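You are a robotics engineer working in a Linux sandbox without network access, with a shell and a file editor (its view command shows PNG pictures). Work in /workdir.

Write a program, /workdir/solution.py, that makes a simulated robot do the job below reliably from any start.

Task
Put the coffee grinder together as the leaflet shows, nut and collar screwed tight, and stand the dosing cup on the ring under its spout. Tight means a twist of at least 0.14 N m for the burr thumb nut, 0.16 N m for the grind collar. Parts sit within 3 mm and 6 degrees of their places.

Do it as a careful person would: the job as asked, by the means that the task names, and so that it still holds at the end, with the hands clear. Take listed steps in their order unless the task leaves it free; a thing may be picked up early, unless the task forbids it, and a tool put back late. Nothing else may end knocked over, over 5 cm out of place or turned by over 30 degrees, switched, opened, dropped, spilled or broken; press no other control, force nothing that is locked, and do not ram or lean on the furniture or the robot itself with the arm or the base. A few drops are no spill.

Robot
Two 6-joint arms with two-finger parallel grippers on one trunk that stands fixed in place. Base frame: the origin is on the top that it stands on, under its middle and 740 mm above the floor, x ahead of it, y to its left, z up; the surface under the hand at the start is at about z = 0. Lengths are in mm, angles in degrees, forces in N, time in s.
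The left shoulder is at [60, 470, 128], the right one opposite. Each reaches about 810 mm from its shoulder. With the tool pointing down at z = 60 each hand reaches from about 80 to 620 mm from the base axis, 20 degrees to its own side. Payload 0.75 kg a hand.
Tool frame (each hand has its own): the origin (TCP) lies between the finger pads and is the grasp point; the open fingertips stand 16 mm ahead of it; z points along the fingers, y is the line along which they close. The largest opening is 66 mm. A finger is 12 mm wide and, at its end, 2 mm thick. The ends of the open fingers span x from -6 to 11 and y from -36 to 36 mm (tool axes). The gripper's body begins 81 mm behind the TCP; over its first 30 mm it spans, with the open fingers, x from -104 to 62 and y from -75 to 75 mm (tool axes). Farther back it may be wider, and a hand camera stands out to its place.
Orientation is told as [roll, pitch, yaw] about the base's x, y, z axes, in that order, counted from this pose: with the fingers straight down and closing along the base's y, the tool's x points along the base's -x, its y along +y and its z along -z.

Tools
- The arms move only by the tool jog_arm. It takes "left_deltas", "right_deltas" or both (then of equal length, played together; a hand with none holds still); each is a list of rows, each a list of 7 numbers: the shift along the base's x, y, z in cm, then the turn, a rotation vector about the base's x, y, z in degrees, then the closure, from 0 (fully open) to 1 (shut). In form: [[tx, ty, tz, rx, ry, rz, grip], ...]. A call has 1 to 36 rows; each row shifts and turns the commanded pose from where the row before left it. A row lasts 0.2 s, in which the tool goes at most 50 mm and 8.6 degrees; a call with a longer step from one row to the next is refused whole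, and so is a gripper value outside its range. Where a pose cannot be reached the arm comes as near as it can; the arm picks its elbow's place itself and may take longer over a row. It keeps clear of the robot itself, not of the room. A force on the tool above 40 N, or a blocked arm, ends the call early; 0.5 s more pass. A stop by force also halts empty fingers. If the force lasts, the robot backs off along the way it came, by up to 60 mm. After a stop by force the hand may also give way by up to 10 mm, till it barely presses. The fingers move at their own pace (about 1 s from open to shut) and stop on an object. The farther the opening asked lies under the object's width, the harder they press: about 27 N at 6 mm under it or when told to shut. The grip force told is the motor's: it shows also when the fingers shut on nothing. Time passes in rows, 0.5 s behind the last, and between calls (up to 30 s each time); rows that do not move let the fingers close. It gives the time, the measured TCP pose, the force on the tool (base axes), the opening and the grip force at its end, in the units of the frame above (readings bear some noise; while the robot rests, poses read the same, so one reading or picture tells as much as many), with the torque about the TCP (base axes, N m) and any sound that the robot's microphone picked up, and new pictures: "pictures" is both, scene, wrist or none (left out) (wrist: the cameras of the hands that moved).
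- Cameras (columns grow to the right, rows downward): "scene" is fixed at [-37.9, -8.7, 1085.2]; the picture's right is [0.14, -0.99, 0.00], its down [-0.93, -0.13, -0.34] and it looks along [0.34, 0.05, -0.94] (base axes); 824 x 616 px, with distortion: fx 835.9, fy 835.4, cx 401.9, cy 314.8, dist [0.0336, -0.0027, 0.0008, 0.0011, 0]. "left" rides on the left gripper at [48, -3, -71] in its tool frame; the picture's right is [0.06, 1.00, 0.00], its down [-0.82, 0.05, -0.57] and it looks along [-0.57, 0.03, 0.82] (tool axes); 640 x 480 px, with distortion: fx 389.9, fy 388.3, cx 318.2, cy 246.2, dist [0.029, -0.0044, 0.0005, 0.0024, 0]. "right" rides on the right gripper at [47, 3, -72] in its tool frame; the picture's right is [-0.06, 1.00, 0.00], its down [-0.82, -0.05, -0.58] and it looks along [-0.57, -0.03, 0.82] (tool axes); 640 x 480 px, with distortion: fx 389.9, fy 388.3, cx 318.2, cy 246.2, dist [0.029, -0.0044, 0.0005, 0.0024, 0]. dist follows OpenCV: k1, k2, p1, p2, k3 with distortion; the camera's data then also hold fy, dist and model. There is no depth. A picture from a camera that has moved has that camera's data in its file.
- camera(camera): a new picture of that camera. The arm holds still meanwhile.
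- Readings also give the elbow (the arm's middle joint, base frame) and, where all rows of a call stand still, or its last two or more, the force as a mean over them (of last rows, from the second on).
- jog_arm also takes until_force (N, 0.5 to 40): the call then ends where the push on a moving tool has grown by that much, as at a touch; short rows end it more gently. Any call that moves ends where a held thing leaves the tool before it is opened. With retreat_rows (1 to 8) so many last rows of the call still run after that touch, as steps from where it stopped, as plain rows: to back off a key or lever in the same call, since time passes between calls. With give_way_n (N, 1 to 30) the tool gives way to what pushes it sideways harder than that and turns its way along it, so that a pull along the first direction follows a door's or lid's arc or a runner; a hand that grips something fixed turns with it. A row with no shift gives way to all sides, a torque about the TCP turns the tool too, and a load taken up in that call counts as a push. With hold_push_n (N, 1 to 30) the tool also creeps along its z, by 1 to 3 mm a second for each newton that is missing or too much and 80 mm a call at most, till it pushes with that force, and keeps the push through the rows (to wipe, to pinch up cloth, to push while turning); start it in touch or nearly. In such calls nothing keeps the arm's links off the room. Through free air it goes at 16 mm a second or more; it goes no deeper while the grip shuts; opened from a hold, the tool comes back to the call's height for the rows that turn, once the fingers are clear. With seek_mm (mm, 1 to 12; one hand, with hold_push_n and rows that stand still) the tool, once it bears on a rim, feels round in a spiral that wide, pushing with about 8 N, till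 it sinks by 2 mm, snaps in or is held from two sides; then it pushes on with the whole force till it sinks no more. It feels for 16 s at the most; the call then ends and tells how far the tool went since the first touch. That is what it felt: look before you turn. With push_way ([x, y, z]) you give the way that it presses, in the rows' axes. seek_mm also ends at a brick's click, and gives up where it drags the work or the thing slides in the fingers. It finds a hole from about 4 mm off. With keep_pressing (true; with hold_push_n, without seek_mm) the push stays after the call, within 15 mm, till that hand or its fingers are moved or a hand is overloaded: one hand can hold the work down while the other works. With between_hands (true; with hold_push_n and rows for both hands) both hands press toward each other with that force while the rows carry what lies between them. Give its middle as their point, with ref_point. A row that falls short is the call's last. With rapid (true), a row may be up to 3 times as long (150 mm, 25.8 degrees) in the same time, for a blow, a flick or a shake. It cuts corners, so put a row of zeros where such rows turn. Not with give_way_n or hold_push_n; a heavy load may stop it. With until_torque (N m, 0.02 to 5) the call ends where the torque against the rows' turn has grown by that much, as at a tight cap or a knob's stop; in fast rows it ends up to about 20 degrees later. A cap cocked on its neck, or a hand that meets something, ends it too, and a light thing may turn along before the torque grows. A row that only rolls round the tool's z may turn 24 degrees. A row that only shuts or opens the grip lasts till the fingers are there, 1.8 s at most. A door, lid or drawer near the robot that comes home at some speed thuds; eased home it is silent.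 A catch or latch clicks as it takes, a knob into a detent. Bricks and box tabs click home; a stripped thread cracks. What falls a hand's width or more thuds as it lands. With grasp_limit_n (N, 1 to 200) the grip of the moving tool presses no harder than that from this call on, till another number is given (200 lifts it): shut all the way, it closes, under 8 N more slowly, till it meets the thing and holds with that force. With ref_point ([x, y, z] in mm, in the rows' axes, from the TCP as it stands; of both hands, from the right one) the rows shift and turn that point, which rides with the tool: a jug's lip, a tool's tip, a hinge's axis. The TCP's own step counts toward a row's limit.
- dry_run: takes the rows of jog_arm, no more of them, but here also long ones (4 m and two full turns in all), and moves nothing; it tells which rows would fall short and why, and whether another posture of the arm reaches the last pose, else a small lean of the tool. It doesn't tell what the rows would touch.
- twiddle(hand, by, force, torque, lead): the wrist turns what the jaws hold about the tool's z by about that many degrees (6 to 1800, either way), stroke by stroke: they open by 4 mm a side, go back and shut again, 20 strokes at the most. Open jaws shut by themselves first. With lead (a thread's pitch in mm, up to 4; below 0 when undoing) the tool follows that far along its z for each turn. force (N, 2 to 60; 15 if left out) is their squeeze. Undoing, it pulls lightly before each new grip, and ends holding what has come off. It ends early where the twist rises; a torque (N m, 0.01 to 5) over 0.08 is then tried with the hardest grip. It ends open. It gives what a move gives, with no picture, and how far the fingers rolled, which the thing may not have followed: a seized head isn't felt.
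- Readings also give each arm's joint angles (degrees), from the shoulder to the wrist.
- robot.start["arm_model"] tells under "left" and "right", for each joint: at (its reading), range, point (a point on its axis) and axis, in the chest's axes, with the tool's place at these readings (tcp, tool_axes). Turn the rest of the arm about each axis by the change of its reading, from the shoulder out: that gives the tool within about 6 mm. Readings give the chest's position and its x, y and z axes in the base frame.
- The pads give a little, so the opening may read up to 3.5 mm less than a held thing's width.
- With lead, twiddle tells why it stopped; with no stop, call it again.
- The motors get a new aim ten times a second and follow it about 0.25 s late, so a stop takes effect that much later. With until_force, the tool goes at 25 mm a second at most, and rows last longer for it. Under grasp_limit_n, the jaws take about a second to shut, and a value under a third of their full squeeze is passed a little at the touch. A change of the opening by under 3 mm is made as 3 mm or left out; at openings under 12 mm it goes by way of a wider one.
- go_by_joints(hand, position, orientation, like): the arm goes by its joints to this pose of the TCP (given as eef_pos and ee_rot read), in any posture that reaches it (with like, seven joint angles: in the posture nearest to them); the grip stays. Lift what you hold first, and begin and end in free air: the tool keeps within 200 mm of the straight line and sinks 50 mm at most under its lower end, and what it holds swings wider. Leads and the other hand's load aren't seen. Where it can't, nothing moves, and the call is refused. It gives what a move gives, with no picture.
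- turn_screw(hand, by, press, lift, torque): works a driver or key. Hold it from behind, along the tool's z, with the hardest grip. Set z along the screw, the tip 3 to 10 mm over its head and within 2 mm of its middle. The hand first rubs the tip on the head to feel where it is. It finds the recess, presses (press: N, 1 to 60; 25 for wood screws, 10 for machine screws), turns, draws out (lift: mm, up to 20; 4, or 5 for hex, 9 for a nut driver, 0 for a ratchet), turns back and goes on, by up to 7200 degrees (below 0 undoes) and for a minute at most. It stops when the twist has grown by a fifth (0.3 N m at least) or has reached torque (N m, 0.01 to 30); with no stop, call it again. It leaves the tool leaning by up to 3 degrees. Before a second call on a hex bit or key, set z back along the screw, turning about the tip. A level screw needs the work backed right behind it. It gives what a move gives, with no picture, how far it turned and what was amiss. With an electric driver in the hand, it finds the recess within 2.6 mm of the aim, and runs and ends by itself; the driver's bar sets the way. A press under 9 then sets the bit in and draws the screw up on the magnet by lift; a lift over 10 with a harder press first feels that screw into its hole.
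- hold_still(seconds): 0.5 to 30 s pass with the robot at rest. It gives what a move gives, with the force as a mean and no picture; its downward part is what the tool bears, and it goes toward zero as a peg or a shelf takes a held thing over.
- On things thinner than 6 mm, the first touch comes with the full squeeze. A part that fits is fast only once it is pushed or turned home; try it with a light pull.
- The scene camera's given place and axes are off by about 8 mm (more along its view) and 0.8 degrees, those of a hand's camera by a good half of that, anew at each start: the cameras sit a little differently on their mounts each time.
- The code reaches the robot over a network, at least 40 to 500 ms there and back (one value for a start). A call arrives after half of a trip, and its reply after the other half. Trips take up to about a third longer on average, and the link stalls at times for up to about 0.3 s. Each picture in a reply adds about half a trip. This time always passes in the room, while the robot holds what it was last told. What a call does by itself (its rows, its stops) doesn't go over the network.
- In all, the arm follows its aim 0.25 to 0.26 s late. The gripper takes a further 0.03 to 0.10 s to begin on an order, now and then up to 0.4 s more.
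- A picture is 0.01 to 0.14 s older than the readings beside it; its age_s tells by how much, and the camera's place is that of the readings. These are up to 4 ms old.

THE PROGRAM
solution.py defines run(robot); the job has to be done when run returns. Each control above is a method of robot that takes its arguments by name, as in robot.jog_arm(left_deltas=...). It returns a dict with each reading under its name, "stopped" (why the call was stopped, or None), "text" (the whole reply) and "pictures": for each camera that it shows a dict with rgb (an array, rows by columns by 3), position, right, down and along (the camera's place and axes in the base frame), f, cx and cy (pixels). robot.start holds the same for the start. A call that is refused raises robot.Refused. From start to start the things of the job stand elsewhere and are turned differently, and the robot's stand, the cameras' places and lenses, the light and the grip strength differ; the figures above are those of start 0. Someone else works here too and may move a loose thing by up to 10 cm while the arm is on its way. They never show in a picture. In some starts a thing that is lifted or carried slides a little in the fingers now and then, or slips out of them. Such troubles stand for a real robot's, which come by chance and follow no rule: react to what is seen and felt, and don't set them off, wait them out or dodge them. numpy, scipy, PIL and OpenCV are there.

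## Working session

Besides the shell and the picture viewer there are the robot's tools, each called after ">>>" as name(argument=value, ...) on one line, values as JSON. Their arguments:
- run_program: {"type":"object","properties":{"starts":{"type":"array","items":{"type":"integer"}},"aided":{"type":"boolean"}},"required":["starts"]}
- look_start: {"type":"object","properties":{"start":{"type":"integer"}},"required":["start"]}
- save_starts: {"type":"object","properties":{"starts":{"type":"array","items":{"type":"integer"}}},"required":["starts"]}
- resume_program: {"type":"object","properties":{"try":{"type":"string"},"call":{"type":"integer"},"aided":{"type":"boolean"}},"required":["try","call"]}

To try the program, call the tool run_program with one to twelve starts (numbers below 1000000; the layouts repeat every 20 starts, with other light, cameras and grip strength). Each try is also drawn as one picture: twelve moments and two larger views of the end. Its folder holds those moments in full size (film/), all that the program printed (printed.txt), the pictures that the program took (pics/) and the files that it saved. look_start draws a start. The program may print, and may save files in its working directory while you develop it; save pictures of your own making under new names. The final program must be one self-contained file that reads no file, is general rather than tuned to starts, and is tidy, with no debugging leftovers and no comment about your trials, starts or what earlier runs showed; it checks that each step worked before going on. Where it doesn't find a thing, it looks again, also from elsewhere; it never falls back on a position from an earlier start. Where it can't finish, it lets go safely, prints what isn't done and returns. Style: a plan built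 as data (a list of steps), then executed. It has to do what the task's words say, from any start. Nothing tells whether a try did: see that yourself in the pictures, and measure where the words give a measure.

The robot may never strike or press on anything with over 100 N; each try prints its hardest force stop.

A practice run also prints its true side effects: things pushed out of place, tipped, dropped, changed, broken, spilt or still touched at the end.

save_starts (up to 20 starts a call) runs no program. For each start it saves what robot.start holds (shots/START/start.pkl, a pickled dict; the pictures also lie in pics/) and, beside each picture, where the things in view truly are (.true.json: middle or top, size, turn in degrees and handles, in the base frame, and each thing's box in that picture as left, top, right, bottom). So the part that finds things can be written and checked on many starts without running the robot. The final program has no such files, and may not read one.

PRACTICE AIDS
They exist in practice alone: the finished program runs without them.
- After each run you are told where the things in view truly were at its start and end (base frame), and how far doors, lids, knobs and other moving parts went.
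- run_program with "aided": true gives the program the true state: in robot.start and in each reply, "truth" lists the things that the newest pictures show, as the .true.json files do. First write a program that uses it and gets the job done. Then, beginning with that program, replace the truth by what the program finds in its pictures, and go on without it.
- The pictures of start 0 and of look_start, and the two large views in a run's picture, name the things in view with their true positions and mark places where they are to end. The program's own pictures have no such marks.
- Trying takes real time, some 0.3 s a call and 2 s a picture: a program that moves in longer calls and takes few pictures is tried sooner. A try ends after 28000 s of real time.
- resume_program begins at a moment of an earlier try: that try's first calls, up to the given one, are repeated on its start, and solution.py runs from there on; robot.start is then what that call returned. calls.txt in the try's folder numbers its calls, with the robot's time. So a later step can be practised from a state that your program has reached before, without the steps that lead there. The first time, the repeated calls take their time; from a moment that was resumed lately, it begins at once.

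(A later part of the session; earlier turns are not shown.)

```bash
cd /workdir && cat src/10_geometry.py src/20_shapes.py
```

```text
"""Assembles the coffee grinder with two arms and their wrist cameras.

Edge models of the things are fitted to the pictures. One least-squares map holds the places
of the things and the errors of the arms and cameras. PLAN, at the end, lists the steps.
Lengths are in mm, joint angles in radians, other angles in degrees.
"""
from dataclasses import dataclass
from functools import cached_property
from itertools import product

import cv2
import numpy as np
from scipy.linalg import block_diag
from scipy.spatial.transform import Rotation

DEG = np.pi / 180
X, Y, Z = np.eye(3)


class Trouble(Exception):
    """A step, or one try at it, did not work."""


# ---------------------------------------------------------------- rigid motions

def norm(v):
    return np.linalg.norm(v, axis=-1)


def unit(v):
    return v / np.maximum(norm(v), 1e-9)[..., None]


def frame(rotation, position):
    T = np.eye(4)
    T[:3, :3], T[:3, 3] = rotation, position
    return T


def shift(position):
    return frame(np.eye(3), position)


def exp(twist):
    return frame(cv2.Rodrigues(np.float64(twist[3:]))[0], twist[:3])


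def log(T):
    return np.concatenate([T[:3, 3], Rotation.from_matrix(T[:3, :3]).as_rotvec()])


def turn(axis, degrees):
    return exp(np.r_[0, 0, 0, axis * degrees * DEG])


def inv(T):
    return frame(T[:3, :3].T, -T[:3, :3].T @ T[:3, 3])


def apply(T, points):
    return np.asarray(points, float) @ T[:3, :3].T + T[:3, 3]


def adjoint(T):
    R, (x, y, z) = T[:3, :3], T[:3, 3]
    A = np.zeros((6, 6))
    A[:3, :3] = A[3:, 3:] = R
    A[:3, 3:] = np.array([[0, -z, y], [z, 0, -x], [-y, x, 0]]) @ R
    return A


def spread(across, along, lean, spin):
    """Standard deviations of a pose, across and along its z axis."""
    return np.array([across, across, along, lean * DEG, lean * DEG, spin * DEG])


def bearing(v):
    return np.arctan2(v[1], v[0]) / DEG


def between(a, b):
    return np.arccos(np.clip(unit(a) @ unit(b), -1, 1)) / DEG


def tool_pose(position, yaw, tilt):
    """Fingers down, then tipped about their closing line to point towards the yaw."""
    return shift(position) @ turn(Z, yaw) @ turn(Y, 180 - tilt)


# ---------------------------------------------------------------- kinematics

SIDE = {"left": 1, "right": -1}
UPPER_ARM, FOREARM, HAND = np.array([59.5, 0, 300]), 300, 199.8
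JOINT_AXES = (2, 1, 1, 2, 1, 2)
JOINT_STEPS = (0 * Z, 0 * Z, UPPER_ARM, FOREARM * Z, 0 * Z, HAND * Z)
JOINT_RANGE = np.array([[-150, -85, 33, -130, 15, -165], [150, 66, 160, 130, 122, 165]]) * DEG


def chain(q):
    """The frames of the six joints, from the shoulder, for one or many postures."""
    q = np.asarray(q)
    frames, T = [], np.eye(4)
    for joint, (axis, step) in enumerate(zip(JOINT_AXES, JOINT_STEPS)):
        M = np.tile(shift(step), q.shape[:-1] + (1, 1))
        i, j = (axis + 1) % 3, (axis + 2) % 3
        M[..., i, i] = M[..., j, j] = np.cos(q[..., joint])
        M[..., j, i] = np.sin(q[..., joint])
        M[..., i, j] = -M[..., j, i]
        T = T @ M
        frames.append(T)
    return frames


def posture(T):
    """The elbow-up joint angles for a tool pose seen from the shoulder; NaN if out of reach."""
    wrist = T[:3, 3] - HAND * T[:3, 2]
    upper, crook = norm(UPPER_ARM), np.arctan2(UPPER_ARM[0], UPPER_ARM[2])
    cosine = (wrist @ wrist - upper ** 2 - FOREARM ** 2) / (2 * upper * FOREARM)
    if abs(cosine) > 1:
        return np.full(6, np.nan)
    bend, swing = np.arccos(cosine), np.arctan2(wrist[1], wrist[0])
    lift = (np.arctan2(norm(wrist[:2]), wrist[2]) - crook
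            - np.arctan2(FOREARM * np.sin(bend), upper + FOREARM * cosine))
    M = (turn(Z, swing / DEG) @ turn(Y, (lift + bend + crook) / DEG)).T @ frame(T[:3, :3], 0)
    return np.array([swing, lift, bend + crook, np.arctan2(M[1, 2], M[0, 2]),
                     np.arccos(np.clip(M[2, 2], -1, 1)), np.arctan2(M[2, 1], -M[2, 0])])


def in_range(q):
    return bool(np.all((q >= JOINT_RANGE[0]) & (q <= JOINT_RANGE[1])))


class Rig:
    """Where an arm and its camera truly are: errors of its base, joint zeros and camera mount."""
    SIGMA = np.r_[spread(5, 4, .6, .6), np.array([.8, .8, 1.2, 3, 2.5, 2]) * DEG, spread(4, 8, 1, 1)]

    def __init__(self, hand):
        side = SIDE[hand]
        self.shoulder = np.array([60, 470 * side, 127.9])
        along, right = unit(np.array([-.574, .035 * side, .818])), np.array([.06 * side, .998, 0])
        down = unit(np.cross(along, right))
        self.design = frame(np.c_[np.cross(down, along), down, along], [47.5, -2.9 * side, -72])
        self.correct(np.zeros(18))

    def correct(self, errors):
        self.errors = errors
        self.base = shift(self.shoulder) @ exp(errors[:6])
        self.mount = self.design @ exp(errors[12:])

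    def frames(self, q):
        return [self.base @ T for T in chain(q + self.errors[6:12])]

    def tool(self, q):
        return self.frames(q)[-1]

    def joints(self, T):
        return posture(inv(self.base) @ T) - self.errors[6:12]

    def twists(self, q):
        """The tool pose and its world twists for the errors of the base and of each joint."""
        frames = np.array(self.frames(q))
        axes = frames[range(6), :3, JOINT_AXES]
        joints = np.hstack([np.cross(frames[:, :3, 3], axes), axes]).T
        return frames[-1], np.hstack([adjoint(shift(self.base[:3, 3])), joints])


# ---------------------------------------------------------------- shapes
# A shape tells its edges as seen from an eye (rows of a point and a direction), the signed
# distance of points from its surface, some points of its skin, the attitudes it can rest in,
# and how far its sizes may be off (flaw).

def circle(centre, radius, count):
    angle = (np.arange(count) + .5) * 2 * np.pi / count
    out = np.c_[np.cos(angle), np.sin(angle), 0 * angle]
    return np.hstack([centre + radius * out, np.cross(Z, out)])


def segment(a, b, count):
    a, b = np.asarray(a, float), np.asarray(b, float)
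    share = (np.arange(count)[:, None] + .5) / count
    return np.hstack([a + (b - a) * share, np.tile(unit(b - a), (count, 1))])


def flanks(centre, low, high, eye, count):
    """The two outlines of a cone given by its (radius, height) at both ends."""
    (r0, z0), (r1, z1), e = low, high, eye - centre
    cosine = (r0 + (r0 - r1) * (z0 - e[2]) / (z1 - z0)) / max(norm(e[:2]), 1e-6)
    if abs(cosine) >= 1:
        return []
    angles = np.arctan2(e[1], e[0]) + np.array([1, -1]) * np.arccos(cosine)
    ways = np.c_[np.cos(angles), np.sin(angles), 0 * angles]
    return [segment(centre + r0 * u + z0 * Z, centre + r1 * u + z1 * Z, count) for u in ways]


def capsule_distance(points, a, b, radius):
    a, b = np.asarray(a, float), np.asarray(b, float)
    share = np.clip((points - a) @ (b - a) / ((b - a) @ (b - a)), 0, 1)
    return norm(points - a - share[..., None] * (b - a)) - radius


class Box:
    """A box with rounded edges."""
    flaw = 1.5

    def __init__(self, centre, half, fillet):
        self.centre, self.core, self.fillet = np.array(centre, float), np.array(half) - fillet, fillet
        self.radius, self.widest = norm(np.array(half)), max(half)
        steps = np.array(list(product((-1, -.5, 0, .5, 1), repeat=3)))
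        self.skin = self.centre + steps[(abs(steps) == 1).sum(1) >= 2] * half
        self.rests = [turn(Z, yaw) for yaw in range(0, 180, 15)]

    def edges(self, eye):
        lines = []
        for axis, si, sj in product(range(3), (1, -1), (1, -1)):
            i, j = (axis + 1) % 3, (axis + 2) % 3
            middle = self.centre.copy()
            middle[[i, j]] += self.core[[i, j]] * (si, sj)
            e, half = (eye - middle)[[i, j]], self.core[axis] * np.eye(3)[axis]
            opening = np.arccos(min(self.fillet / norm(e), 1))
            for angle in np.arctan2(e[1], e[0]) + np.array([opening, -opening]):
                if np.cos(angle) * si > 0 and np.sin(angle) * sj > 0:
                    middle[[i, j]] += self.fillet * np.cos(angle), self.fillet * np.sin(angle)
                    lines.append(segment(middle - half, middle + half, 1 + int(self.core[axis] / 4)))
                    break
        return np.vstack(lines)

    def distance(self, points):
        over = abs(points - self.centre) - self.core
        return norm(np.maximum(over, 0)) + np.minimum(over.max(-1), 0) - self.fillet


class Leaflet(Box):
    """A leaning sheet that faces the robot; the box behind it takes in its props."""

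    def __init__(self):
        super().__init__([90, 0, 148.5], [90, 210, 148.5], 1)
        self.skin = self.skin[self.skin[:, 0] == 0]
        self.rests = [turn(Z, yaw) @ turn(Y, 26.8) for yaw in range(-50, 51, 10)]

    def edges(self, eye):
        corners = np.array([(0, -210, 0), (0, 210, 0), (0, 210, 297), (0, -210, 297)])
        return np.vstack([segment(a, b, 40) for a, b in zip(corners, np.roll(corners, 1, 0))])


class Turned:
    """A body of revolution: its (radius, height) outline, and which corners and sides show."""
    GRID, PAD = 5, 6
    flaw = .12

    def __init__(self, outline, rims, sides):
        self.outline, self.rims, self.sides = np.array(outline, float), rims, sides
        self.widest, self.height = self.outline.max(0)
        self.centre, self.radius = Z * self.height / 2, np.hypot(self.widest, self.height / 2)
        hull = cv2.convexHull(np.float32(np.vstack([self.outline, [(0, 0), (0, self.height)]])))[:, 0]
        self.skin = np.vstack([circle(z * Z, r, 12)[:, :3] for r, z in hull if r > 0])
        self.rests = [np.eye(4)]
        for a, b in zip(hull, np.roll(hull, -1, 0)):
            along = unit(b - a)
            if max(a[0], b[0]) > 0 and min(a[1], b[1]) < self.height and norm(b - a) > 9 and along[0] < .9:
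                self.rests += [turn(Z, yaw) @ turn(Y, bearing(along)) for yaw in range(0, 360, 15)]
        self.rests.append(turn(Y, 180))

    def edges(self, eye):
        corners = self.outline
        lines = [circle(corners[i, 1] * Z, corners[i, 0], int(24 + corners[i, 0])) for i in self.rims]
        for i in self.sides:
            count = 3 + int(abs(corners[i + 1, 1] - corners[i, 1]) / 3)
            lines += flanks(0 * Z, corners[i], corners[i + 1], eye, count)
        return np.vstack(lines)

    @cached_property
    def field(self):
        size = np.int32((np.array([self.height, self.widest]) + 2 * self.PAD) * self.GRID)
        solid = np.zeros(size, np.uint8)
        cv2.fillPoly(solid, [np.int32((self.outline + (0, self.PAD)) * self.GRID * 8)], 1, shift=3)
        outside, inside = (cv2.distanceTransform(m, cv2.DIST_L2, 0) for m in (1 - solid, solid))
        return (outside - np.maximum(inside - 1, 0)) / self.GRID

    def distance(self, points):
        cell = np.stack([points[..., 2] + self.PAD, norm(points[..., :2])], -1) * self.GRID
        near = np.clip(cell, 0, np.array(self.field.shape) - 1)
        i = np.rint(near).astype(int)
        beyond = norm(cell - near) / self.GRID
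        value = self.field[i[..., 0], i[..., 1]]
        return np.where(beyond > 0, np.maximum(np.hypot(value, beyond), value + .7 * beyond), value)


class Coil(Turned):
    """A spring. Only its outline counts, since its turns would pass for rims."""
    flaw = .35

    def edges(self, eye):
        lines = flanks(0 * Z, (self.widest, 1), (self.widest, self.height - 1), eye, 12)
        for z, way in ((0, -1), (self.height, 1)):
            rim = circle(z * Z, self.widest, 20)
            facing = ((eye - rim[:, :3]) * rim[:, :3] * (1, 1, 0)).sum(1) > 0
            lines.append(rim[facing != ((eye[2] - z) * way > 0)])
        return np.vstack(lines)


class Grinder:
    """The grinder about the foot of its axis, with its spout towards -y."""
    SEAT, FLOOR, POCKET_FLOOR, SHAFT_TOP = 146.1, 126.9, 133.1, 169.3
    POCKETS = [apply(turn(Z, angle), 24 * X) for angle in (90, 210, 330)]
    RING = np.array([0, -93.3, 10.3])
    SPOUT = [(0, -50, 104), (0, -83, 99), (0, -91, 89)]
    plate = Box([0, -28.6, 5.5], [61.1, 106.3, 4.8], 2)
    body = Box([0, 9.8, 68], [57.7, 64.5, 59], 12.2)
    seat = Turned([(0, 120), (31.9, 120), (31.9, SEAT), (16.55, SEAT), (16.55, FLOOR), (3.85, FLOOR),
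                   (3.85, SHAFT_TOP - .6), (3.2, SHAFT_TOP), (0, SHAFT_TOP)], rims=[2, 3, 4, 6], sides=[])
    centre, radius, widest, flaw = np.array([0, -20., 70]), 150, 60, .12
    skin = np.vstack([plate.skin, body.skin, seat.skin])

    def edges(self, eye):
        lines = [part.edges(eye) for part in (self.plate, self.body, self.seat)]
        lines += [circle(self.RING, radius, 40) for radius in (27.95, 30.85)]
        for pocket in self.POCKETS:
            lines += [circle(pocket + z * Z, 5.2, 20) for z in (self.SEAT, self.POCKET_FLOOR)]
        return np.vstack(lines + flanks(0 * Z, (3.85, 136), (3.85, 167), eye, 10))

    def distance(self, points):
        seat, depth = self.seat.distance(points), points[..., 2] - self.POCKET_FLOOR
        for pocket in self.POCKETS:
            seat = np.maximum(seat, np.minimum(5.2 - norm(points[..., :2] - pocket[:2]), depth))
        spout = [capsule_distance(points, a, b, 10.5) for a, b in zip(self.SPOUT, self.SPOUT[1:])]
        return np.min([self.plate.distance(points), self.body.distance(points), seat] + spout, axis=0)


class Fingers:
    """The fingers at one opening, in the tool frame."""
    TIP = 16.4
    centre, radius, widest, flaw = np.array([3., 0, 0]), 60, 60, .12

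    def __init__(self, opening):
        self.opening = opening

    def corners(self, side, depth):
        """The cross-section of a finger at this depth behind its tip."""
        x = (-1.5 - .366 * depth, 8.25 + .201 * depth)
        y = (self.opening / 2 - .08 + .102 * depth, self.opening / 2 + 2.02 + .438 * depth)
        return np.array([(x[i], side * y[j], self.TIP - depth) for i, j in ((0, 0), (1, 0), (1, 1), (0, 1))])

    def edges(self, eye):
        lines = []
        for side in (1, -1):
            at = self.corners
            lines += [segment(at(side, 2)[0], at(side, 55)[0], 24), segment(at(side, 1)[2], at(side, 26)[2], 16),
                      segment(at(side, 0)[0] + X, at(side, 0)[1] - X, 8)]
        return np.vstack(lines)

    def distance(self, points):
        return np.full(points.shape[:-1], np.inf)

    def hulls(self):
        return [np.vstack([self.corners(side, 0), self.corners(side, 60), self.corners(side, 75)[0],
                           (10, side * (self.opening / 2 + 60), -55)]) for side in (1, -1)]


SPRING = Coil([(0, 0), (4.6, 0), (4.6, 25.8), (0, 25.8)], rims=[], sides=[])
CONE = Turned([(4, 0), (12.6, 0), (12.6, 4.7), (8.85, 18.3), (8.85, 34), (4, 34)], rims=[1, 4, 5], sides=[1, 2, 3])
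NUT = Turned([(0, .5), (9.95, .5), (9.95, 13.4), (8.6, 15.1), (0, 15.1)], rims=[1, 2, 3], sides=[1])
RING = Turned([(12.6, .5), (16, .5), (16, 20.2), (28.7, 20.2), (28.7, 29.7), (15.8, 29.7)],
              rims=[0, 1, 3, 4, 5], sides=[1, 3])
COLLAR = Turned([(32.5, 0), (36.1, 0), (36.1, 35.5), (28.75, 35.5), (28.75, 51.6), (21.65, 51.6), (21.65, 33.5),
                 (32.5, 32.5)], rims=[1, 2, 3, 4, 5, 6], sides=[1, 3])
HOPPER = Turned([(15, .5), (20.8, .5), (20.8, 12.1), (28.75, 12.1), (28.75, 67.9), (25.7, 67.9), (25.7, 15)],
                rims=[1, 3, 4, 5], sides=[1, 3])
LID = Turned([(0, .5), (25.2, .5), (25.2, 7.3), (29, 7.3), (29, 10.2), (8.85, 10.2), (8.85, 25.8), (7, 28), (0, 28)],
             rims=[1, 3, 4, 5, 6, 7], sides=[1, 5])
CUP = Turned([(0, .3), (27, .3), (26.8, 57.7), (26, 57.7), (24, 2), (0, 2)], rims=[1, 2], sides=[1])
```

```bash
cd /workdir && cat src/30_vision.py src/40_world.py
```

```text
# ---------------------------------------------------------------- fitting edge models to pictures

class Picture:
    """A wrist picture with the joint angles of both arms at that time."""
    TONES = np.float32([[.33, .33, .33], [-.5, 1, -.5], [.45, 0, -.45]])
    BINS = 8

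    def __init__(self, data, hand, joints):
        self.rgb, self.hand, self.joints = data["rgb"], hand, joints
        self.focal = np.array([data["f"], data["fy"]])
        self.middle = np.array([data["cx"], data["cy"]])
        self.lens = np.array(data["dist"])
        self.free = np.ones(self.rgb.shape[:2], np.uint8)

    @cached_property
    def tone(self):
        """Log brightness, greenness and warmth."""
        return np.log(cv2.GaussianBlur(np.float32(self.rgb), (0, 0), .7) + 30) @ self.TONES.T

    @cached_property
    def ridges(self):
        """How well each pixel bears out an edge, for each direction of the edge's normal."""
        gx, gy = (cv2.Sobel(self.tone, cv2.CV_32F, *order, scale=1 / 8) for order in ((1, 0), (0, 1)))
        xx, xy, yy = (gx * gx).sum(2), (gx * gy).sum(2), (gy * gy).sum(2)
        maps = []
        for angle in np.arange(self.BINS) * 2 * np.pi / self.BINS:
            aligned = np.maximum((xx - yy) * float(np.cos(angle)) + 2 * xy * float(np.sin(angle)), 0)
            strength = (aligned / (xx + yy + .025 ** 2)) ** 2
            maps.append(np.uint8(255 * cv2.GaussianBlur(strength, (0, 0), 1)) * self.free)
        return np.array(maps)

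    @cached_property
    def table_tone(self):
        """The tones that the bare table would have, on a coarse grid."""
        tones = self.tone[4::8, 4::8]
        green = (tones[..., 1] > .06) & (abs(tones[..., 2]) < .1) & (self.free[4::8, 4::8] > 0)
        usual = np.median(tones[green] if green.any() else tones.reshape(-1, 3), axis=0)
        weight = np.float32(np.dstack([green & (abs(tones[..., 0] - usual[0]) < .4)] * 3))
        total, share = (cv2.GaussianBlur(image, (0, 0), 4) for image in (tones * weight, weight))
        return (total + .02 * usual) / (share + .02)

    def coloured(self, colours):
        """The pixels whose tones, counted from the table's, lie within the bounds of one of the colours."""
        tone = self.tone - cv2.resize(self.table_tone, self.free.shape[::-1])
        return np.max([cv2.inRange(tone, *np.float64(bounds).T.copy()) for bounds in colours], axis=0) & self.free

    def project(self, points):
        depth = np.maximum(points[..., 2], 1.)
        x, y = np.clip(points[..., 0] / depth, -2, 2), np.clip(points[..., 1] / depth, -2, 2)
        r, (k1, k2, p1, p2, _) = x * x + y * y, self.lens
        gain = 1 + k1 * r + k2 * r * r
        return np.stack([x * gain + 2 * p1 * x * y + p2 * (r + 2 * x * x),
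                         y * gain + p1 * (r + 2 * y * y) + 2 * p2 * x * y], -1) * self.focal + self.middle

    def rays(self, pixels):
        plain = (np.float64(pixels).reshape(-1, 1, 2) - self.middle) / self.focal
        xy = cv2.undistortPoints(plain, np.eye(3), self.lens).reshape(-1, 2)
        return unit(np.c_[xy, np.ones(len(xy))])

    def read(self, image, pixels):
        i = np.rint(pixels).astype(int)
        return image[i[..., 1].clip(0, image.shape[0] - 1), i[..., 0].clip(0, image.shape[1] - 1)]

    def usable(self, pixels):
        inside = (pixels > 3) & (pixels < np.array(self.free.shape[::-1]) - 4)
        return inside.all(-1) & (self.read(self.free, pixels) > 0)

    def hide(self, mask, points, margin):
        """Blanks the outline of these points, given in the camera's frame."""
        points = points[points[:, 2] > 5]
        if len(points) > 2:
            hull = cv2.convexHull(np.int32(self.project(points)))
            cv2.fillPoly(mask, [hull], 0)
            cv2.polylines(mask, [hull], True, 0, 2 * margin + 1)

    def offsets(self, pixels, normals, width):
        """How far the nearest edge lies along each normal, and how far it can be trusted."""
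        reach = int(2.5 * width + 1.5)
        steps = np.arange(-reach - 2., reach + 3)
        line = pixels[:, None] + steps[:, None] * normals[:, None]
        sideways = normals[:, None, ::-1] * (1, -1)
        profile = sum(cv2.remap(self.tone, np.float32(line + k * sideways), None, cv2.INTER_LINEAR,
                                borderMode=cv2.BORDER_REPLICATE) for k in (-1.5, 0, 1.5)) / 3
        slope = norm(profile[:, 2:] - profile[:, :-2]) / 2
        before, here, after = slope[:, :-2], slope[:, 1:-1], slope[:, 2:]
        peak = (here > before) & (here >= after) & self.usable(line[:, 2:-2])
        place = steps[2:-2] + peak * (before - after) / np.minimum(before - 2 * here + after, -1e-9) / 2
        weight = (peak * here ** 2 / (here ** 2 + .03 ** 2) * np.sqrt(here / .1).clip(0, 1.5)
                  * np.exp(-.5 * (place / width) ** 2))
        total = weight.sum(1)
        return (weight * place).sum(1) / (total + 1e-12), total / (total + .15)


RAY_STEPS = np.cumsum(np.linspace(.6, 9, 50))


def visible_edges(shape, pose, others):
    """The edges that neither the shape nor the other (shape, pose) pairs hide; poses in the camera's frame."""
    eye = inv(pose)[:3, 3]
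    lines = shape.edges(eye)
    for blocker, where in [(shape, pose), *others]:
        start = apply(inv(where) @ pose, lines[:, :3])
        towards = inv(where)[:3, 3] - start
        way, length = unit(towards), norm(towards)
        closest = ((blocker.centre - start) * way).sum(1).clip(0, length)
        near = np.flatnonzero(norm(start + closest[:, None] * way - blocker.centre) < blocker.radius)
        if len(near):
            steps = np.maximum(closest[near] - blocker.radius, 0)[:, None] + RAY_STEPS
            steps = np.minimum(steps, length[near, None])[:, :int(12 + 3.2 * blocker.radius ** .5)]
            hit = (blocker.distance(start[near, None] + steps[..., None] * way[near, None]) < -.25).any(1)
            lines = np.delete(lines, near[hit], axis=0)
    return lines[apply(pose, lines[:, :3])[:, 2] > 20]


def imaged(picture, pose, lines):
    """The pixels of edges and their normals in the picture."""
    pixels = picture.project(apply(pose, lines[:, :3]))
    along = unit(picture.project(apply(pose, lines[:, :3] + .1 * lines[:, 3:])) - pixels)
    return pixels, along[:, ::-1] * (1, -1)


def pixel_slopes(picture, pose, points, normals):
    """How far points move along the normals in the picture for a twist of their body."""
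    seen = apply(pose, points)
    scaled = normals * picture.focal / seen[:, 2:]
    slope = np.c_[scaled, -(scaled * seen[:, :2]).sum(1) / seen[:, 2]] @ pose[:3, :3]
    return np.hstack([slope, np.cross(points, slope)])


@dataclass
class Fit:
    """A pose in the camera's frame; the picture asks for rows @ twist = values."""
    pose: np.ndarray
    rows: np.ndarray
    values: np.ndarray
    support: float
    count: int
    surprise: float


def slide(picture, shape, pose, covariance, others):
    """Shifts the outline over the picture, as far as the covariance allows, to where it fits best."""
    lines = visible_edges(shape, pose, others)
    if len(lines) < 12:
        return 0, pose
    pixels, normals = imaged(picture, pose, lines[::1 + len(lines) // 160])
    slopes = pixel_slopes(picture, pose, np.tile(shape.centre, (2, 1)), np.eye(2))
    doubt = slopes @ covariance @ slopes.T + .25 * np.eye(2)
    span = np.minimum(3.5 * np.sqrt(np.diag(doubt)), 70).astype(int) // 2
    moves = 2 * np.array(list(product(*(range(-s, s + 1) for s in span))))
    bins = np.rint(np.arctan2(normals[:, 1], normals[:, 0]) * picture.BINS / np.pi).astype(int) % picture.BINS
    at = np.rint(pixels).astype(int) + moves[:, None]
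    height, width = picture.free.shape
    found = picture.ridges[bins, at[..., 1].clip(0, height - 1), at[..., 0].clip(0, width - 1)]
    usable = picture.usable(at)
    score = (found * usable).sum(1) / 255 / (usable.sum(1) + .15 * len(pixels) + 5)
    score -= .004 * ((moves @ np.linalg.inv(doubt)) * moves).sum(1)
    best = score.argmax()
    return score[best], pose @ exp(covariance @ slopes.T @ np.linalg.solve(doubt, moves[best]))


def refine(picture, shape, pose, expected, covariance, others):
    """Draws the edges of a shape onto those of the picture."""
    prior = np.linalg.inv(covariance)
    for step, width in enumerate((3, 3, 2, 2, 1.4, 1.4, 1, 1, .8, .8, .8, .8)):
        if step in (0, 4, 8):
            lines = visible_edges(shape, pose, others)
            lines = lines[picture.usable(imaged(picture, pose, lines)[0])]
            if len(lines) < 12:
                return None
        pixels, normals = imaged(picture, pose, lines)
        offsets, trust = picture.offsets(pixels, normals, width)
        slopes = pixel_slopes(picture, pose, lines[:, :3], normals)
        weighted = slopes.T * trust / (.4 ** 2 * (1 + len(lines) / 40))
        information, pull = weighted @ slopes, weighted @ offsets
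        departure = log(inv(expected) @ pose)
        twist = np.linalg.solve(information + prior, pull - prior @ departure)
        pose = pose @ exp(twist)
    size, axes = np.linalg.eigh(information)
    root = np.sqrt(np.maximum(size, 1e-9))
    return Fit(pose, (axes * root).T, axes.T @ (pull - information @ twist) / root,
               trust.mean(), len(lines), float(np.sqrt(departure @ prior @ departure)))


def locate(picture, shape, guesses, covariance, others=(), keep=2):
    """The best fit that the guessed poses lead to, or None."""
    slid = sorted(((*slide(picture, shape, guess, covariance, others), guess) for guess in guesses),
                  key=lambda entry: -entry[0])
    fits = [refine(picture, shape, pose, guess, covariance, others) for _, pose, guess in slid[:keep]]
    return max(filter(None, fits), key=lambda fit: fit.support - .003 * fit.surprise ** 2, default=None)


# ---------------------------------------------------------------- the map

class Place:
    """One stay of a thing: its pose in the world, or in the tool frame of the hand that holds it."""

    def __init__(self, shape, pose, sigma, hand=None):
        self.shape, self.pose, self.expected, self.sigma, self.hand = shape, pose, pose, sigma, hand


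@dataclass(eq=False)
class Thing:
    """A thing with its colours; a part also has the height and width at which it is pinched."""
    name: str
    shape: object
    colours: list
    pinch: float = 0
    width: float = 0
    squeeze: float = 200
    place: Place = None
    fitted: bool = False

    def put(self, pose, sigma, hand=None):
        self.place = Place(self.shape, pose, sigma, hand)
        return self


def inventory():
    """The things, in the order in which they are sought. A colour bounds brightness, greenness and warmth."""
    red = (-2, 1), (-1, -.24), (.1, 1)
    white = (.15, 1), (-.16, -.05), (-.02, .12)
    pine = (-.2, 1), (-.15, -.02), (.13, .32)
    blue = (-2, 1), (-.3, .05), (-1, -.14)
    black = (-3, -.55), (-.2, -.01), (-.07, .07)
    oak = (-.6, 1), (-.15, -.01), (.17, .4)
    amber = (-1.1, -.25), (-.15, .01), (.08, .32)
    brass = (-1, 1), (.02, .4), (.2, .7)
    steel = (-.9, 1), (-.2, -.05), (-.06, .06)
    dim = (-2, -.22), (-.2, .04), (-.06, .06)
    return [
        Thing("grinder", Grinder(), [red]),
        Thing("leaflet", Leaflet(), [white]),
        Thing("ring burr", RING, [blue], pinch=25.5, width=57.5),
        Thing("collar", COLLAR, [black], pinch=44, width=57.5),
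        Thing("lid", LID, [oak], pinch=17, width=17.7),
        Thing("spring block", Box([0, 0, 8], [75, 22, 8], 1), [pine]),
        Thing("hopper", HOPPER, [amber], pinch=56, width=57.5, squeeze=15),
        Thing("cup", CUP, [steel], pinch=46, width=54, squeeze=15),
        Thing("thumb nut", NUT, [brass], pinch=8.5, width=19.9),
        Thing("cone burr", CONE, [steel, dim], pinch=24, width=17.7),
        *(Thing(f"spring {number}", SPRING, [steel], pinch=17, width=9.6) for number in (1, 2, 3)),
    ]


@dataclass
class Sight:
    hand: str
    joints: dict
    place: Place
    pose: np.ndarray
    rows: np.ndarray
    values: np.ndarray


STANDING = spread(30, .2, .2, .01)


class World:
    """The things and the rigs, adjusted together to everything that the cameras have seen."""
    JITTER = spread(.25, .25, .05, .05)

    def __init__(self):
        self.rigs = {hand: Rig(hand) for hand in SIDE}
        self.things, self.sights = {thing.name: thing for thing in inventory()}, []
        self.slots = {hand: 18 * i + np.arange(18) for i, hand in enumerate(SIDE)}
        self.covariance = np.diag(np.tile(Rig.SIGMA, 2) ** 2)

    def pose(self, place, joints):
        return self.rigs[place.hand].tool(joints[place.hand]) @ place.pose if place.hand else place.pose

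    def camera(self, picture):
        rig = self.rigs[picture.hand]
        return rig.tool(picture.joints[picture.hand]) @ rig.mount

    def predict(self, hand, joints, place):
        """A place's pose in a camera's frame, and its slopes for the errors of both rigs."""
        rig, slopes = self.rigs[hand], np.zeros((6, 36))
        if place.hand == hand:
            seen = inv(rig.mount) @ place.pose
        else:
            pose, (tool, twists) = self.pose(place, joints), rig.twists(joints[hand])
            seen, into = inv(tool @ rig.mount) @ pose, adjoint(inv(pose))
            slopes[:, self.slots[hand][:12]] = -into @ twists
            if place.hand:
                slopes[:, self.slots[place.hand][:12]] = into @ self.rigs[place.hand].twists(joints[place.hand])[1]
        slopes[:, self.slots[hand][12:]] = -adjoint(inv(seen))
        return seen, slopes

    def noise(self, hand, place, seen):
        """What a single picture may differ by from the map, through the readings and the shape's flaws."""
        shape, flaw = place.shape, place.shape.flaw
        sizing = np.r_[shape.centre - inv(seen)[:3, 3], 0, 0, 0] * flaw / shape.widest
        jitter = adjoint(inv(seen)) * self.JITTER * (place.hand != hand)
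        misfit = adjoint(shift(shape.centre)) * spread(flaw / 1.5, flaw * 2, 70 * flaw / shape.radius, .1)
        return np.outer(sizing, sizing) + jitter @ jitter.T + misfit @ misfit.T

    def expect(self, picture, place):
        """Where a place should be in the camera's frame, with the covariance of that."""
        seen, slopes = self.predict(picture.hand, picture.joints, place)
        if place in self.slots:
            index, slopes = np.r_[:36, self.slots[place]], np.hstack([slopes, np.eye(6)])
            doubt = slopes @ self.covariance[np.ix_(index, index)] @ slopes.T
        else:
            doubt = slopes @ self.covariance[:36, :36] @ slopes.T + np.diag(place.sigma ** 2)
        return seen, 2 * doubt + self.noise(picture.hand, place, seen)

    def known(self, *but):
        return [thing for thing in self.things.values() if thing.place and thing not in but]

    def blockers(self, picture, but):
        view = inv(self.camera(picture))
        return [(thing.shape, view @ self.pose(thing.place, picture.joints)) for thing in self.known(but)]

    def record(self, picture, place, fit):
        noise = self.noise(picture.hand, place, fit.pose)
        whiten = np.linalg.inv(np.linalg.cholesky(np.eye(6) + fit.rows @ noise @ fit.rows.T))
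        self.sights.append(Sight(picture.hand, picture.joints, place, fit.pose,
                                 whiten @ fit.rows, whiten @ fit.values))
        if place not in self.slots:
            self.slots[place] = len(self.covariance) + np.arange(6)
            self.covariance = block_diag(self.covariance, np.diag(place.sigma ** 2))

    def adjust(self, rounds=2):
        """Robust Gauss-Newton steps over all rigs and places."""
        places = list(self.slots)[2:]
        weight = np.concatenate([Rig.SIGMA] * 2 + [place.sigma for place in places]) ** -2.
        for _ in range(rounds):
            departure = np.concatenate([rig.errors for rig in self.rigs.values()]
                                       + [log(inv(place.expected) @ place.pose) for place in places])
            normal, pull = np.diag(weight), -weight * departure
            for sight in self.sights:
                seen, slopes = self.predict(sight.hand, sight.joints, sight.place)
                miss = sight.values - sight.rows @ log(inv(sight.pose) @ seen)
                rows, index = sight.rows @ np.hstack([slopes, np.eye(6)]), np.r_[:36, self.slots[sight.place]]
                trust = 1 / np.sqrt(1 + miss @ miss / 9)
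                normal[np.ix_(index, index)] += trust * rows.T @ rows
                pull[index] += trust * rows.T @ miss
            self.covariance = np.linalg.inv(normal)
            step = self.covariance @ pull
            for hand, rig in self.rigs.items():
                rig.correct(rig.errors + step[self.slots[hand]])
            for place in places:
                place.pose = place.pose @ exp(step[self.slots[place]])

    def fit(self, picture, thing, place=None):
        """Fits a thing's edges near where it is expected; None if too little of it shows."""
        seen, covariance = self.expect(picture, place or thing.place)
        return locate(picture, thing.shape, [seen], covariance, self.blockers(picture, thing))

    def sight(self, picture, thing, least=.5):
        """Corrects the map by a picture of a thing; returns the fit, or None if there is no good one."""
        fit = self.fit(picture, thing)
        if fit is None or fit.support < least:
            return None
        self.record(picture, thing.place, fit)
        return fit
```

```bash
cd /workdir && cat src/50_motion.py src/55_finding.py src/60_skills.py
```

```text
# ---------------------------------------------------------------- keeping clear

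FULL_OPENING = 66
GRIPPER_BODY = np.array(list(product((-104, -75, -45, -20, 10, 35, 62), (-75, -50, -25, 0, 25, 50, 75), (-81, -115)))
                        + list(product((36, 50, 64), (-16, 0, 16), (-62, -78))), float)


def hand_points(opening):
    fingers = Fingers(opening)
    sections = [fingers.corners(side, depth) for side in (1, -1)
                for depth in (0, 4, 8, 13, 19, 26, 34, 43, 53, 65, 80)]
    middles = [(corners + np.roll(corners, 1, 0)) / 2 for corners in sections]
    return np.vstack(sections + middles + [GRIPPER_BODY])


def limb_balls(frames):
    """Centres and radii of balls that cover an arm up to its gripper."""
    shoulder, elbow, wrist, tool = (frames[i][..., None, :3, 3] for i in (0, 2, 3, 5))
    share = np.linspace(0, 1, 7)[1:, None]
    centres = [shoulder + (elbow - shoulder) * share, elbow + (wrist - elbow) * share,
               wrist + (tool - wrist) * share[:2]]
    return np.concatenate(centres, -2), np.r_[[55] * 6, [45] * 6, 50, 50]


ARM_FOOT = Turned([(0, 0), (110, 0), (110, 20), (72, 20), (72, 85), (56, 85), (56, 160), (0, 160)], [], [])
PEDESTAL = Turned([(0, 0), (52, 0), (52, 52), (46, 52), (46, 80), (32, 80), (32, 112), (0, 112)], [], [])
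FIXTURES = [(PEDESTAL, np.eye(4)), (Box([0, 0, 400], [18, 18, 400], 18), shift(100 * Z) @ turn(Y, -25))]
FIXTURES += [(shape, shift([60, 470 * side, 0])) for side in SIDE.values()
             for shape in (ARM_FOOT, Box([-130, 0, 35], [75, 75, 35], 5))]


class Room:
    """Distances from one arm, with its load, to all else that is known."""

    def __init__(self, world, hand, joints, opening, ignore=()):
        self.rig = world.rigs[hand]
        things = world.known(*ignore)
        load = [apply(t.place.pose, t.shape.skin) for t in things if t.place.hand == hand]
        self.points = np.vstack([hand_points(opening)] + load)
        self.solids = [(t.shape, inv(world.pose(t.place, joints))) for t in things if t.place.hand != hand]
        self.solids += [(shape, inv(pose)) for shape, pose in FIXTURES]
        other = opposite(hand)
        frames = world.rigs[other].frames(joints[other])
        centres, radii = limb_balls(frames)
        self.balls = np.vstack([centres, apply(frames[-1], [(-50, 0, -100), (0, 0, -100), (0, 0, -25)])])
        self.radii = np.r_[radii, 85, 95, 60]

    def clearance(self, postures):
        frames = self.rig.frames(np.atleast_2d(postures))
        tool, hand = frames[-1], len(self.points)
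        centres, sizes = limb_balls(frames)
        points = self.points @ tool[:, :3, :3].swapaxes(1, 2) + tool[:, None, :3, 3]
        points, radii = np.concatenate([points, centres[:, 3:]], 1), np.r_[np.zeros(hand), sizes[3:]]
        gap = points[..., 2].copy()
        for shape, into in self.solids:
            local = apply(into, points)
            near = norm(local - shape.centre) < shape.radius + radii + 50
            if near.any():
                gap[near] = np.minimum(gap[near], shape.distance(local[near]))
        few = np.r_[:hand:3, hand:len(radii)]
        gap[:, few] = np.minimum(gap[:, few], (norm(points[:, few, None] - self.balls) - self.radii).min(-1))
        upper_arm = norm(points[:, :hand:3, None] - centres[:, None, :5]).min(-1) - 45
        return np.minimum(np.minimum((gap - radii).min(1), upper_arm.min(1)), 50)

    def passable(self, a, b, margin):
        count = 2 + int(abs(b - a) @ (550, 550, 450, 220, 220, 110) / 25)
        return self.clearance(np.linspace(a, b, count)).min() >= margin

    def route(self, start, goal, margin=25):
        """Postures that lead from start to goal, found by growing a tree from each end."""
        margin = min(margin, self.clearance([start, goal]).min() - 3)
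        dice, trees = np.random.default_rng(0), ([[start]], [[goal]])
        raised = np.array([0, -25, -10, 0, 0, 0]) * DEG
        for attempt in range(300):
            if attempt == 0 and self.passable(start, goal, margin):
                return [goal]
            middle = start + (goal - start) * dice.random() + raised * dice.random()
            via = np.clip(middle + dice.normal(size=6) * min(5 + attempt, 35) * DEG, *JOINT_RANGE)
            if self.clearance(via)[0] < max(margin, 25):
                continue
            links = []
            for tree in trees:
                nearest = sorted(tree, key=lambda path: len(path) + norm(path[-1] - via))[:3]
                links.append(next((path for path in nearest if self.passable(path[-1], via, margin)), None))
                if links[-1]:
                    tree.append(links[-1] + [via])
            if all(links):
                return links[0][1:] + [via] + links[1][::-1]
        raise Trouble("no free way for the arm")


def opposite(hand):
    return "left" if hand == "right" else "right"


# ---------------------------------------------------------------- moving an arm

class Arm:
    """One arm. Its joints stick: each comes to rest short of its aim, by an amount that is learnt."""

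    def __init__(self, hand, cell):
        self.hand, self.cell, self.rig = hand, cell, cell.world.rigs[hand]
        self.closure = 0.
        self.lag = np.c_[[0, -.15, -.4, 0, 0, 0], [.15, .53, .38, .14, .24, .17]] * DEG
        self.lag_doubt = np.tile(np.diag([.3, .06]) ** 2 * DEG ** 2, (6, 1, 1))
        self.aim, self.anchored = self.lead(self.q, 0), False

    def reading(self, name):
        return self.cell.reply[f"{self.hand}_{name}"]

    @property
    def q(self):
        rotation = Rotation.from_euler("xyz", self.reading("ee_rot"), degrees=True).as_matrix()
        return posture(frame(rotation * (-1, 1, -1), self.reading("eef_pos") - self.rig.shoulder))

    @property
    def tool(self):
        return self.rig.tool(self.q)

    @property
    def opening(self):
        return self.reading("width")

    def rows(self, aims, pace):
        """Rows of jog_arm through these aims, and the aim after each."""
        rows, after, last = [], [], self.aim
        for aim in aims:
            count = 1
            while True:
                steps = np.linspace(last, aim, count + 1)
                poses = chain(steps)[-1]
                shifts = np.diff(poses[:, :3, 3], axis=0)
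                turns = Rotation.from_matrix(poses[1:, :3, :3] @ poses[:-1, :3, :3].swapaxes(1, 2)).as_rotvec() / DEG
                excess = max(norm(shifts).max() / pace, norm(turns).max() / 8.4)
                if excess <= 1:
                    break
                count = max(count + 1, int(count * excess))
            rows += np.c_[shifts / 10, turns, np.full(count, self.closure)].tolist()
            after += list(steps[1:])
            last = aim
        return rows, after

    def play(self, aims, pace=45, **options):
        """Moves the aim through these postures; returns why the robot stopped early, or None."""
        rows, after = self.rows(aims, pace)
        for first in range(0, len(rows), 36):
            reply = self.cell.call("jog_arm", **{self.hand + "_deltas": rows[first:first + 36]}, **options)
            self.aim = after[first:first + 36][-1]
            if reply["stopped"] or "out of reach" in reply["text"]:
                self.aim, self.anchored = self.q, False
                return reply["stopped"] or "out of reach"
        return None

    def anchor(self):
        """Commands the aim outright, so that the rows count from a known pose."""
        pose = chain(self.aim)[-1]
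        orientation = Rotation.from_matrix(pose[:3, :3] * (-1, 1, -1)).as_euler("xyz", degrees=True)
        like = self.aim / DEG * np.where([1, 0, 0, 1, 0, 1], -SIDE[self.hand], 1)
        self.cell.call("go_by_joints", hand=self.hand, position=(pose[:3, 3] + self.rig.shoulder).tolist(),
                       orientation=orientation.tolist(), like=np.insert(like, 2, 0).tolist())
        self.anchored = True

    def lag_at(self, q):
        """Each joint's sag and its slack to either side; the shoulder's grow with the arm's weight on it."""
        lag = self.lag.copy()
        lag[1] += (6.7 * np.sin(q[1] + .2) + 4 * np.sin(q[1] + q[2])) * np.array([-.15, .07]) * DEG
        return lag

    def lead(self, q, heading):
        """The aim at which the joints come to rest at q when they move this way."""
        sag, slack = self.lag_at(q).T
        return q + sag + slack * np.sign(heading)

    def learn(self, before, travelled):
        q = self.q
        for joint, (moved, miss) in enumerate(zip(q - before, self.aim - self.lead(q, q - before))):
            doubt = self.lag_doubt[joint]
            doubt[0, 0] += (.005 * travelled) ** 2 + (.07 * DEG) ** 2
            if abs(moved) > .5 * DEG:
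                way = np.array([1, np.sign(moved)])
                gain = doubt @ way / (way @ doubt @ way + (.2 * DEG) ** 2)
                self.lag[joint] += gain * miss
                doubt -= np.outer(gain, way @ doubt)
        off, slack = self.aim - self.lead(q, 0), self.lag_at(q)[:, 1] + .1 * DEG
        self.lag[:, 0] += off - np.clip(off, -slack, slack)

    def move(self, path, pace=45):
        """Moves through free air along these postures."""
        start = self.q
        path = np.array([start, *path])
        headings = np.diff(path, axis=0)
        aims = [self.lead(q, heading * (abs(heading) > .06 * DEG)) for q, heading in zip(path[1:], headings)]
        stopped = self.play(aims + aims[-1:], pace)
        if stopped:
            raise Trouble(f"the {self.hand} arm stopped: {stopped}")
        self.learn(path[-2], abs(path[-1] - start).max())

    def room(self, opening=None, ignore=()):
        return Room(self.cell.world, self.hand, self.cell.joints, self.opening if opening is None else opening, ignore)

    def travel(self, goal):
        if not self.anchored:
            self.anchor()
        self.move(self.room().route(self.q, goal))

    def glide(self, pose, pace=20):
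        """Moves the tool in a straight line."""
        start = self.tool
        way = log(inv(start) @ pose)
        count = 1 + int(norm(way[:3]) / 20 + norm(way[3:]) / (10 * DEG))
        path = [self.rig.joints(start @ exp(way * share)) for share in np.linspace(0, 1, count + 1)[1:]]
        if not np.isfinite(path).all():
            raise Trouble(f"the {self.hand} arm cannot reach along the line")
        self.move(path, pace)

    def settle(self, pose, point, across=.5, along=1.2, tries=12):
        """Corrects the pose until a point of the tool frame is where it should be; returns its miss."""
        goal = apply(pose, point)
        for attempt in range(tries):
            tool = self.tool
            miss = apply(tool, point) - goal
            level = abs(miss[2]) < along * (1 + attempt / 8)
            if level and norm(miss[:2]) < across * (1 + attempt / 12):
                break
            aligned = norm(log(inv(tool) @ pose)[3:]) < 1 * DEG
            wanted = frame((tool if aligned else pose)[:3, :3], 0)
            q = self.rig.joints(shift(goal + level * miss[2] * Z - apply(wanted, point)) @ wanted)
            if not np.isfinite(q).all():
                raise Trouble(f"the {self.hand} arm cannot reach the spot")
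            self.move([q], pace=10)
        note("   settle", attempt, apply(self.tool, point) - goal)
        return apply(self.tool, point) - goal

    def set_opening(self, opening, **options):
        self.closure = float(np.clip(1 - opening / FULL_OPENING, 0, 1))
        self.play([self.aim] * 2, **options)


class Cell:
    """The robot with its latest readings, and what is known of the things around it."""

    def __init__(self, robot):
        self.robot, self.reply, self.world = robot, robot.start, World()
        self.arms = {hand: Arm(hand, self) for hand in SIDE}

    def call(self, tool, **arguments):
        try:
            self.reply = {**self.reply, "stopped": None, **getattr(self.robot, tool)(**arguments)}
        except self.robot.Refused as refusal:
            raise Trouble(f"{tool} was refused: {refusal}") from refusal
        return self.reply

    @property
    def joints(self):
        return {hand: arm.q for hand, arm in self.arms.items()}

    def picture(self, arm):
        """A new picture from an arm's camera, with the robot's own parts left out."""
        arm.play([arm.aim], pictures="wrist")
        data = self.reply["pictures"][arm.hand]
        picture = Picture(data, arm.hand, self.joints)
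        for hull in Fingers(arm.opening).hulls():
            picture.hide(picture.free, apply(inv(arm.rig.mount), hull), 4)
        other, view = self.arms[opposite(arm.hand)], inv(self.world.camera(picture))
        for hull in Fingers(other.opening).hulls() + [GRIPPER_BODY]:
            picture.hide(picture.free, apply(view @ other.tool, hull), 4)
        return picture

    def look(self, arm, *things):
        """Takes a picture and corrects the map by it; returns a fit or None for each thing."""
        picture, fits = self.picture(arm), []
        for thing in things:
            fits.append(self.world.sight(picture, thing))
            self.world.adjust(1)
        return fits


# ---------------------------------------------------------------- finding things

SEARCH_AREA = (-70, 740), (-600, 600)
TABLE = (-.6, .4), (-.05, .05), (-.06, .06)
HIDDEN, OTHER, BARE, HIT = range(4)


def resting(shape, rest):
    """The pose of a shape that lies in this attitude on the table, with its middle over the origin."""
    skin = apply(rest, shape.skin)
    return shift(-np.r_[skin[:, :2].mean(0), skin[:, 2].min()]) @ rest


class Search:
    """Looks over the table for the silhouette of a shape in a thing's colour, in several pictures at once."""

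    def __init__(self, world, pictures, thing, shape):
        self.shape, self.views = shape, []
        self.middle = shape.skin.mean(0)
        scales = np.linspace(.55, 1.45, 97)[np.random.default_rng(0).permutation(97)]
        self.probes = self.middle + scales[:, None] * (np.resize(shape.skin, (97, 3)) - self.middle)
        self.inner = scales < 1
        self.solids = FIXTURES + [(t.shape, t.place.pose) for t in world.known(thing) if not t.place.hand]
        for picture in pictures:
            view, shown = inv(world.camera(picture)), picture.free.copy()
            for other, pose in world.blockers(picture, thing) + [(s, view @ pose) for s, pose in FIXTURES]:
                picture.hide(shown, apply(pose, other.skin), 1)
            shown[[0, -1]] = shown[:, [0, -1]] = 0
            marks = np.where(picture.coloured(thing.colours), HIT, np.where(picture.coloured([TABLE]), BARE, OTHER))
            self.views.append((picture, view, np.uint8(marks * shown)))

    def read(self, points, widen=0):
        """What each picture shows at the points."""
        for picture, view, marks in self.views:
            seen = apply(view, points)
            marks = cv2.dilate(marks, np.ones((widen, widen))) * (marks > 0) if widen else marks
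            yield picture.read(marks, picture.project(seen)) * (seen[..., 2] > 60)

    def contrast(self, poses):
        """How much more of the colour lies inside the silhouette than around it, where the table should show."""
        points = np.float32(self.probes @ poses[:, :3, :3].swapaxes(1, 2) + poses[:, None, :3, 3])
        worth = np.where(self.inner[:, None], (0, 0, 0, 1), (0, -.4, 0, -1))
        total, seen = np.zeros((2,) + points.shape[:2])
        for marks in self.read(points):
            total, seen = total + worth[range(len(worth)), marks], seen + (marks != HIDDEN)
        return sum(total[:, part].sum(1) / (seen[:, part].sum(1) + 40) for part in (self.inner, ~self.inner))

    def polish(self, pose, step):
        for share in (.6, .6, .3, .3, .15):
            pivot = shift(apply(pose, self.middle))
            poses = np.array([shift((x * step, y * step, 0)) @ pivot @ turn(Z, yaw * 12) @ inv(pivot) @ pose
                              for x, y, yaw in product((0, -share, share), repeat=3)])
            scores = self.contrast(poses)
            pose = poses[scores.argmax()]
        return scores.max(), pose

    def best(self, rests, count):
        """The likeliest poses, each with its contrast."""
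        step = .9 * self.shape.radius ** .5
        rests = np.array([resting(self.shape, rest) for rest in rests])
        height = np.mean([apply(rest, self.middle)[2] for rest in rests])
        spots = np.stack(np.meshgrid(*(np.arange(*span, step) for span in SEARCH_AREA), [height]), -1).reshape(-1, 3)
        marks = np.array(list(self.read(np.float32(spots), widen=int(2 * step))))
        spots = spots[(marks == HIT).sum(0) > .4 * (marks != HIDDEN).sum(0) + .3]
        for shape, pose in self.solids:
            spots = spots[shape.distance(apply(inv(pose), spots)) > 0]
        if not len(spots):
            return []
        poses = np.tile(rests, (len(spots), 1, 1, 1))
        poses[..., :2, 3] += spots[:, None, :2]
        scores = np.max([self.contrast(poses[:, k]) for k in range(0, len(rests), 1 + len(rests) // 3)], axis=0)
        poses = poses[np.argsort(-scores)[:150]].reshape(-1, 4, 4)
        scores, found = self.contrast(poses), []
        while len(found) < count and scores.max() > .05:
            pose = poses[scores.argmax()]
            found.append(self.polish(pose, step))
            near = norm(poses[:, :2, 3] - pose[:2, 3]) < 1.5 * self.shape.radius
            scores[near & (abs(poses[:, 2, 2] - pose[2, 2]) < .3)] = 0
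        return sorted(found, key=lambda entry: -entry[0])


def showing(world, pictures, thing, place):
    """The pictures in which enough of a thing would show, those with the most first."""
    counts = []
    for picture in pictures:
        seen = world.predict(picture.hand, picture.joints, place)[0]
        pixels = picture.project(apply(seen, thing.shape.skin))
        counts.append(picture.usable(pixels).mean() * (apply(seen, thing.shape.centre)[2] > 60))
    return [pictures[i] for i in np.argsort(counts)[::-1] if counts[i] > .3]


def sight_in_all(world, pictures, thing):
    for picture in showing(world, pictures, thing, thing.place):
        if world.sight(picture, thing, least=.6) and thing.name == "grinder":
            world.adjust()
    world.adjust()


def find_grinder(world, pictures):
    grinder = world.things["grinder"]
    body = grinder.shape.body
    for _, pose in Search(world, pictures, grinder, body).best(body.rests[:6], 1):
        poses = [shift(apply(pose, body.centre) * (1, 1, 0)) @ turn(Z, yaw) @ shift(-body.centre * (1, 1, 0))
                 for yaw in range(0, 360, 10)]
        places = [Place(grinder.shape, pose, spread(20, .2, .2, 8)) for pose in poses]
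        for picture in showing(world, pictures, grinder, places[0]):
            guesses = [world.expect(picture, place)[0] for place in places]
            fit = locate(picture, grinder.shape, guesses, world.expect(picture, places[0])[1], keep=10)
            if fit and fit.support > .68 and fit.count > 150:
                pose = world.camera(picture) @ fit.pose
                grinder.put(shift(pose[:3, 3] * (1, 1, 0)) @ turn(Z, bearing(pose[:3, 0])), spread(40, .2, .2, 10))
                world.record(picture, grinder.place, fit)
                world.adjust(3)
                sight_in_all(world, [other for other in pictures if other is not picture], grinder)
                return True
    return False


def sigma_at_rest(thing, pose):
    if not thing.width:
        return np.array([8, 8, 4, 1 * DEG, 1 * DEG, 3 * DEG])
    return spread(4, .2, .2, .01) if abs(pose[2, 2]) > .99 else spread(3, 3, 6, .01)


def find(world, pictures, thing, fallen=False):
    """Seeks a thing on the table and enters it in the map; returns whether it is there."""
    thing.place = None
    if thing.name == "grinder":
        return find_grinder(world, pictures)
    rests = thing.shape.rests[:None if fallen or not thing.width else 1]
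    found, verdicts = Search(world, pictures, thing, thing.shape).best(rests, 5), []
    for contrast, pose in found:
        place = Place(thing.shape, pose, sigma_at_rest(thing, pose))
        fits = list(filter(None, (world.fit(picture, thing, place)
                                  for picture in showing(world, pictures, thing, place)[:5])))
        support = sum(fit.support * fit.count for fit in fits) / (sum(fit.count for fit in fits) + 15)
        note("    ", thing.name, contrast, pose[:3, 3], support, np.array([f.support for f in fits]))
        if support > .5 or not thing.width and contrast > .25:
            verdicts.append((support + contrast, place))
    if verdicts:
        thing.place = max(verdicts, key=lambda verdict: verdict[0])[1]
        sight_in_all(world, pictures, thing)
    return bool(verdicts)


# ---------------------------------------------------------------- choosing poses

PINCH = np.array([3, 0, 13.5])
TILTS = (0, 10, 20, 30, 40)


def comfort(q):
    """How far a posture is from the joints' limits and from a stretched or folded arm."""
    return np.minimum(q - JOINT_RANGE[0], JOINT_RANGE[1] - q).min() / DEG


def viewpoints(arm, target, distance, yaws, tilts):
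    """Free postures from which the camera looks at a target; yaws count from the arm's own bearing."""
    room, found = arm.room(), []
    for yaw, tilt in product(yaws, tilts):
        pose = tool_pose(0 * Z, bearing(target - arm.rig.shoulder) + yaw, tilt)
        q = arm.rig.joints(shift(target - apply(pose @ arm.rig.mount, distance * Z)) @ pose)
        if in_range(q) and room.clearance(q)[0] > 28:
            found.append(q)
    return found


def pinch_pose(point, yaw, tilt):
    return tool_pose(point, yaw, tilt) @ shift(-PINCH)


def best_yaw(arm, point, tilt, rise, opening, ignore, margin=3):
    """The best way to bring the pinch straight down to a point from this far above: (cost, yaw) or None."""
    room, options = arm.room(opening, ignore), []
    for offset in range(-150, 151, 15):
        yaw = bearing(point - arm.rig.shoulder) + offset
        path = [arm.rig.joints(pinch_pose(point + up * Z, yaw, tilt)) for up in (0, rise / 4, rise / 2, rise)]
        if all(map(in_range, path)):
            gaps = room.clearance(path)
            if gaps.min() >= margin:
                options.append((abs(offset) / 30 + 20 / gaps.min() + 20 / (4 + min(map(comfort, path))), yaw))
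    return min(options, default=None)
```

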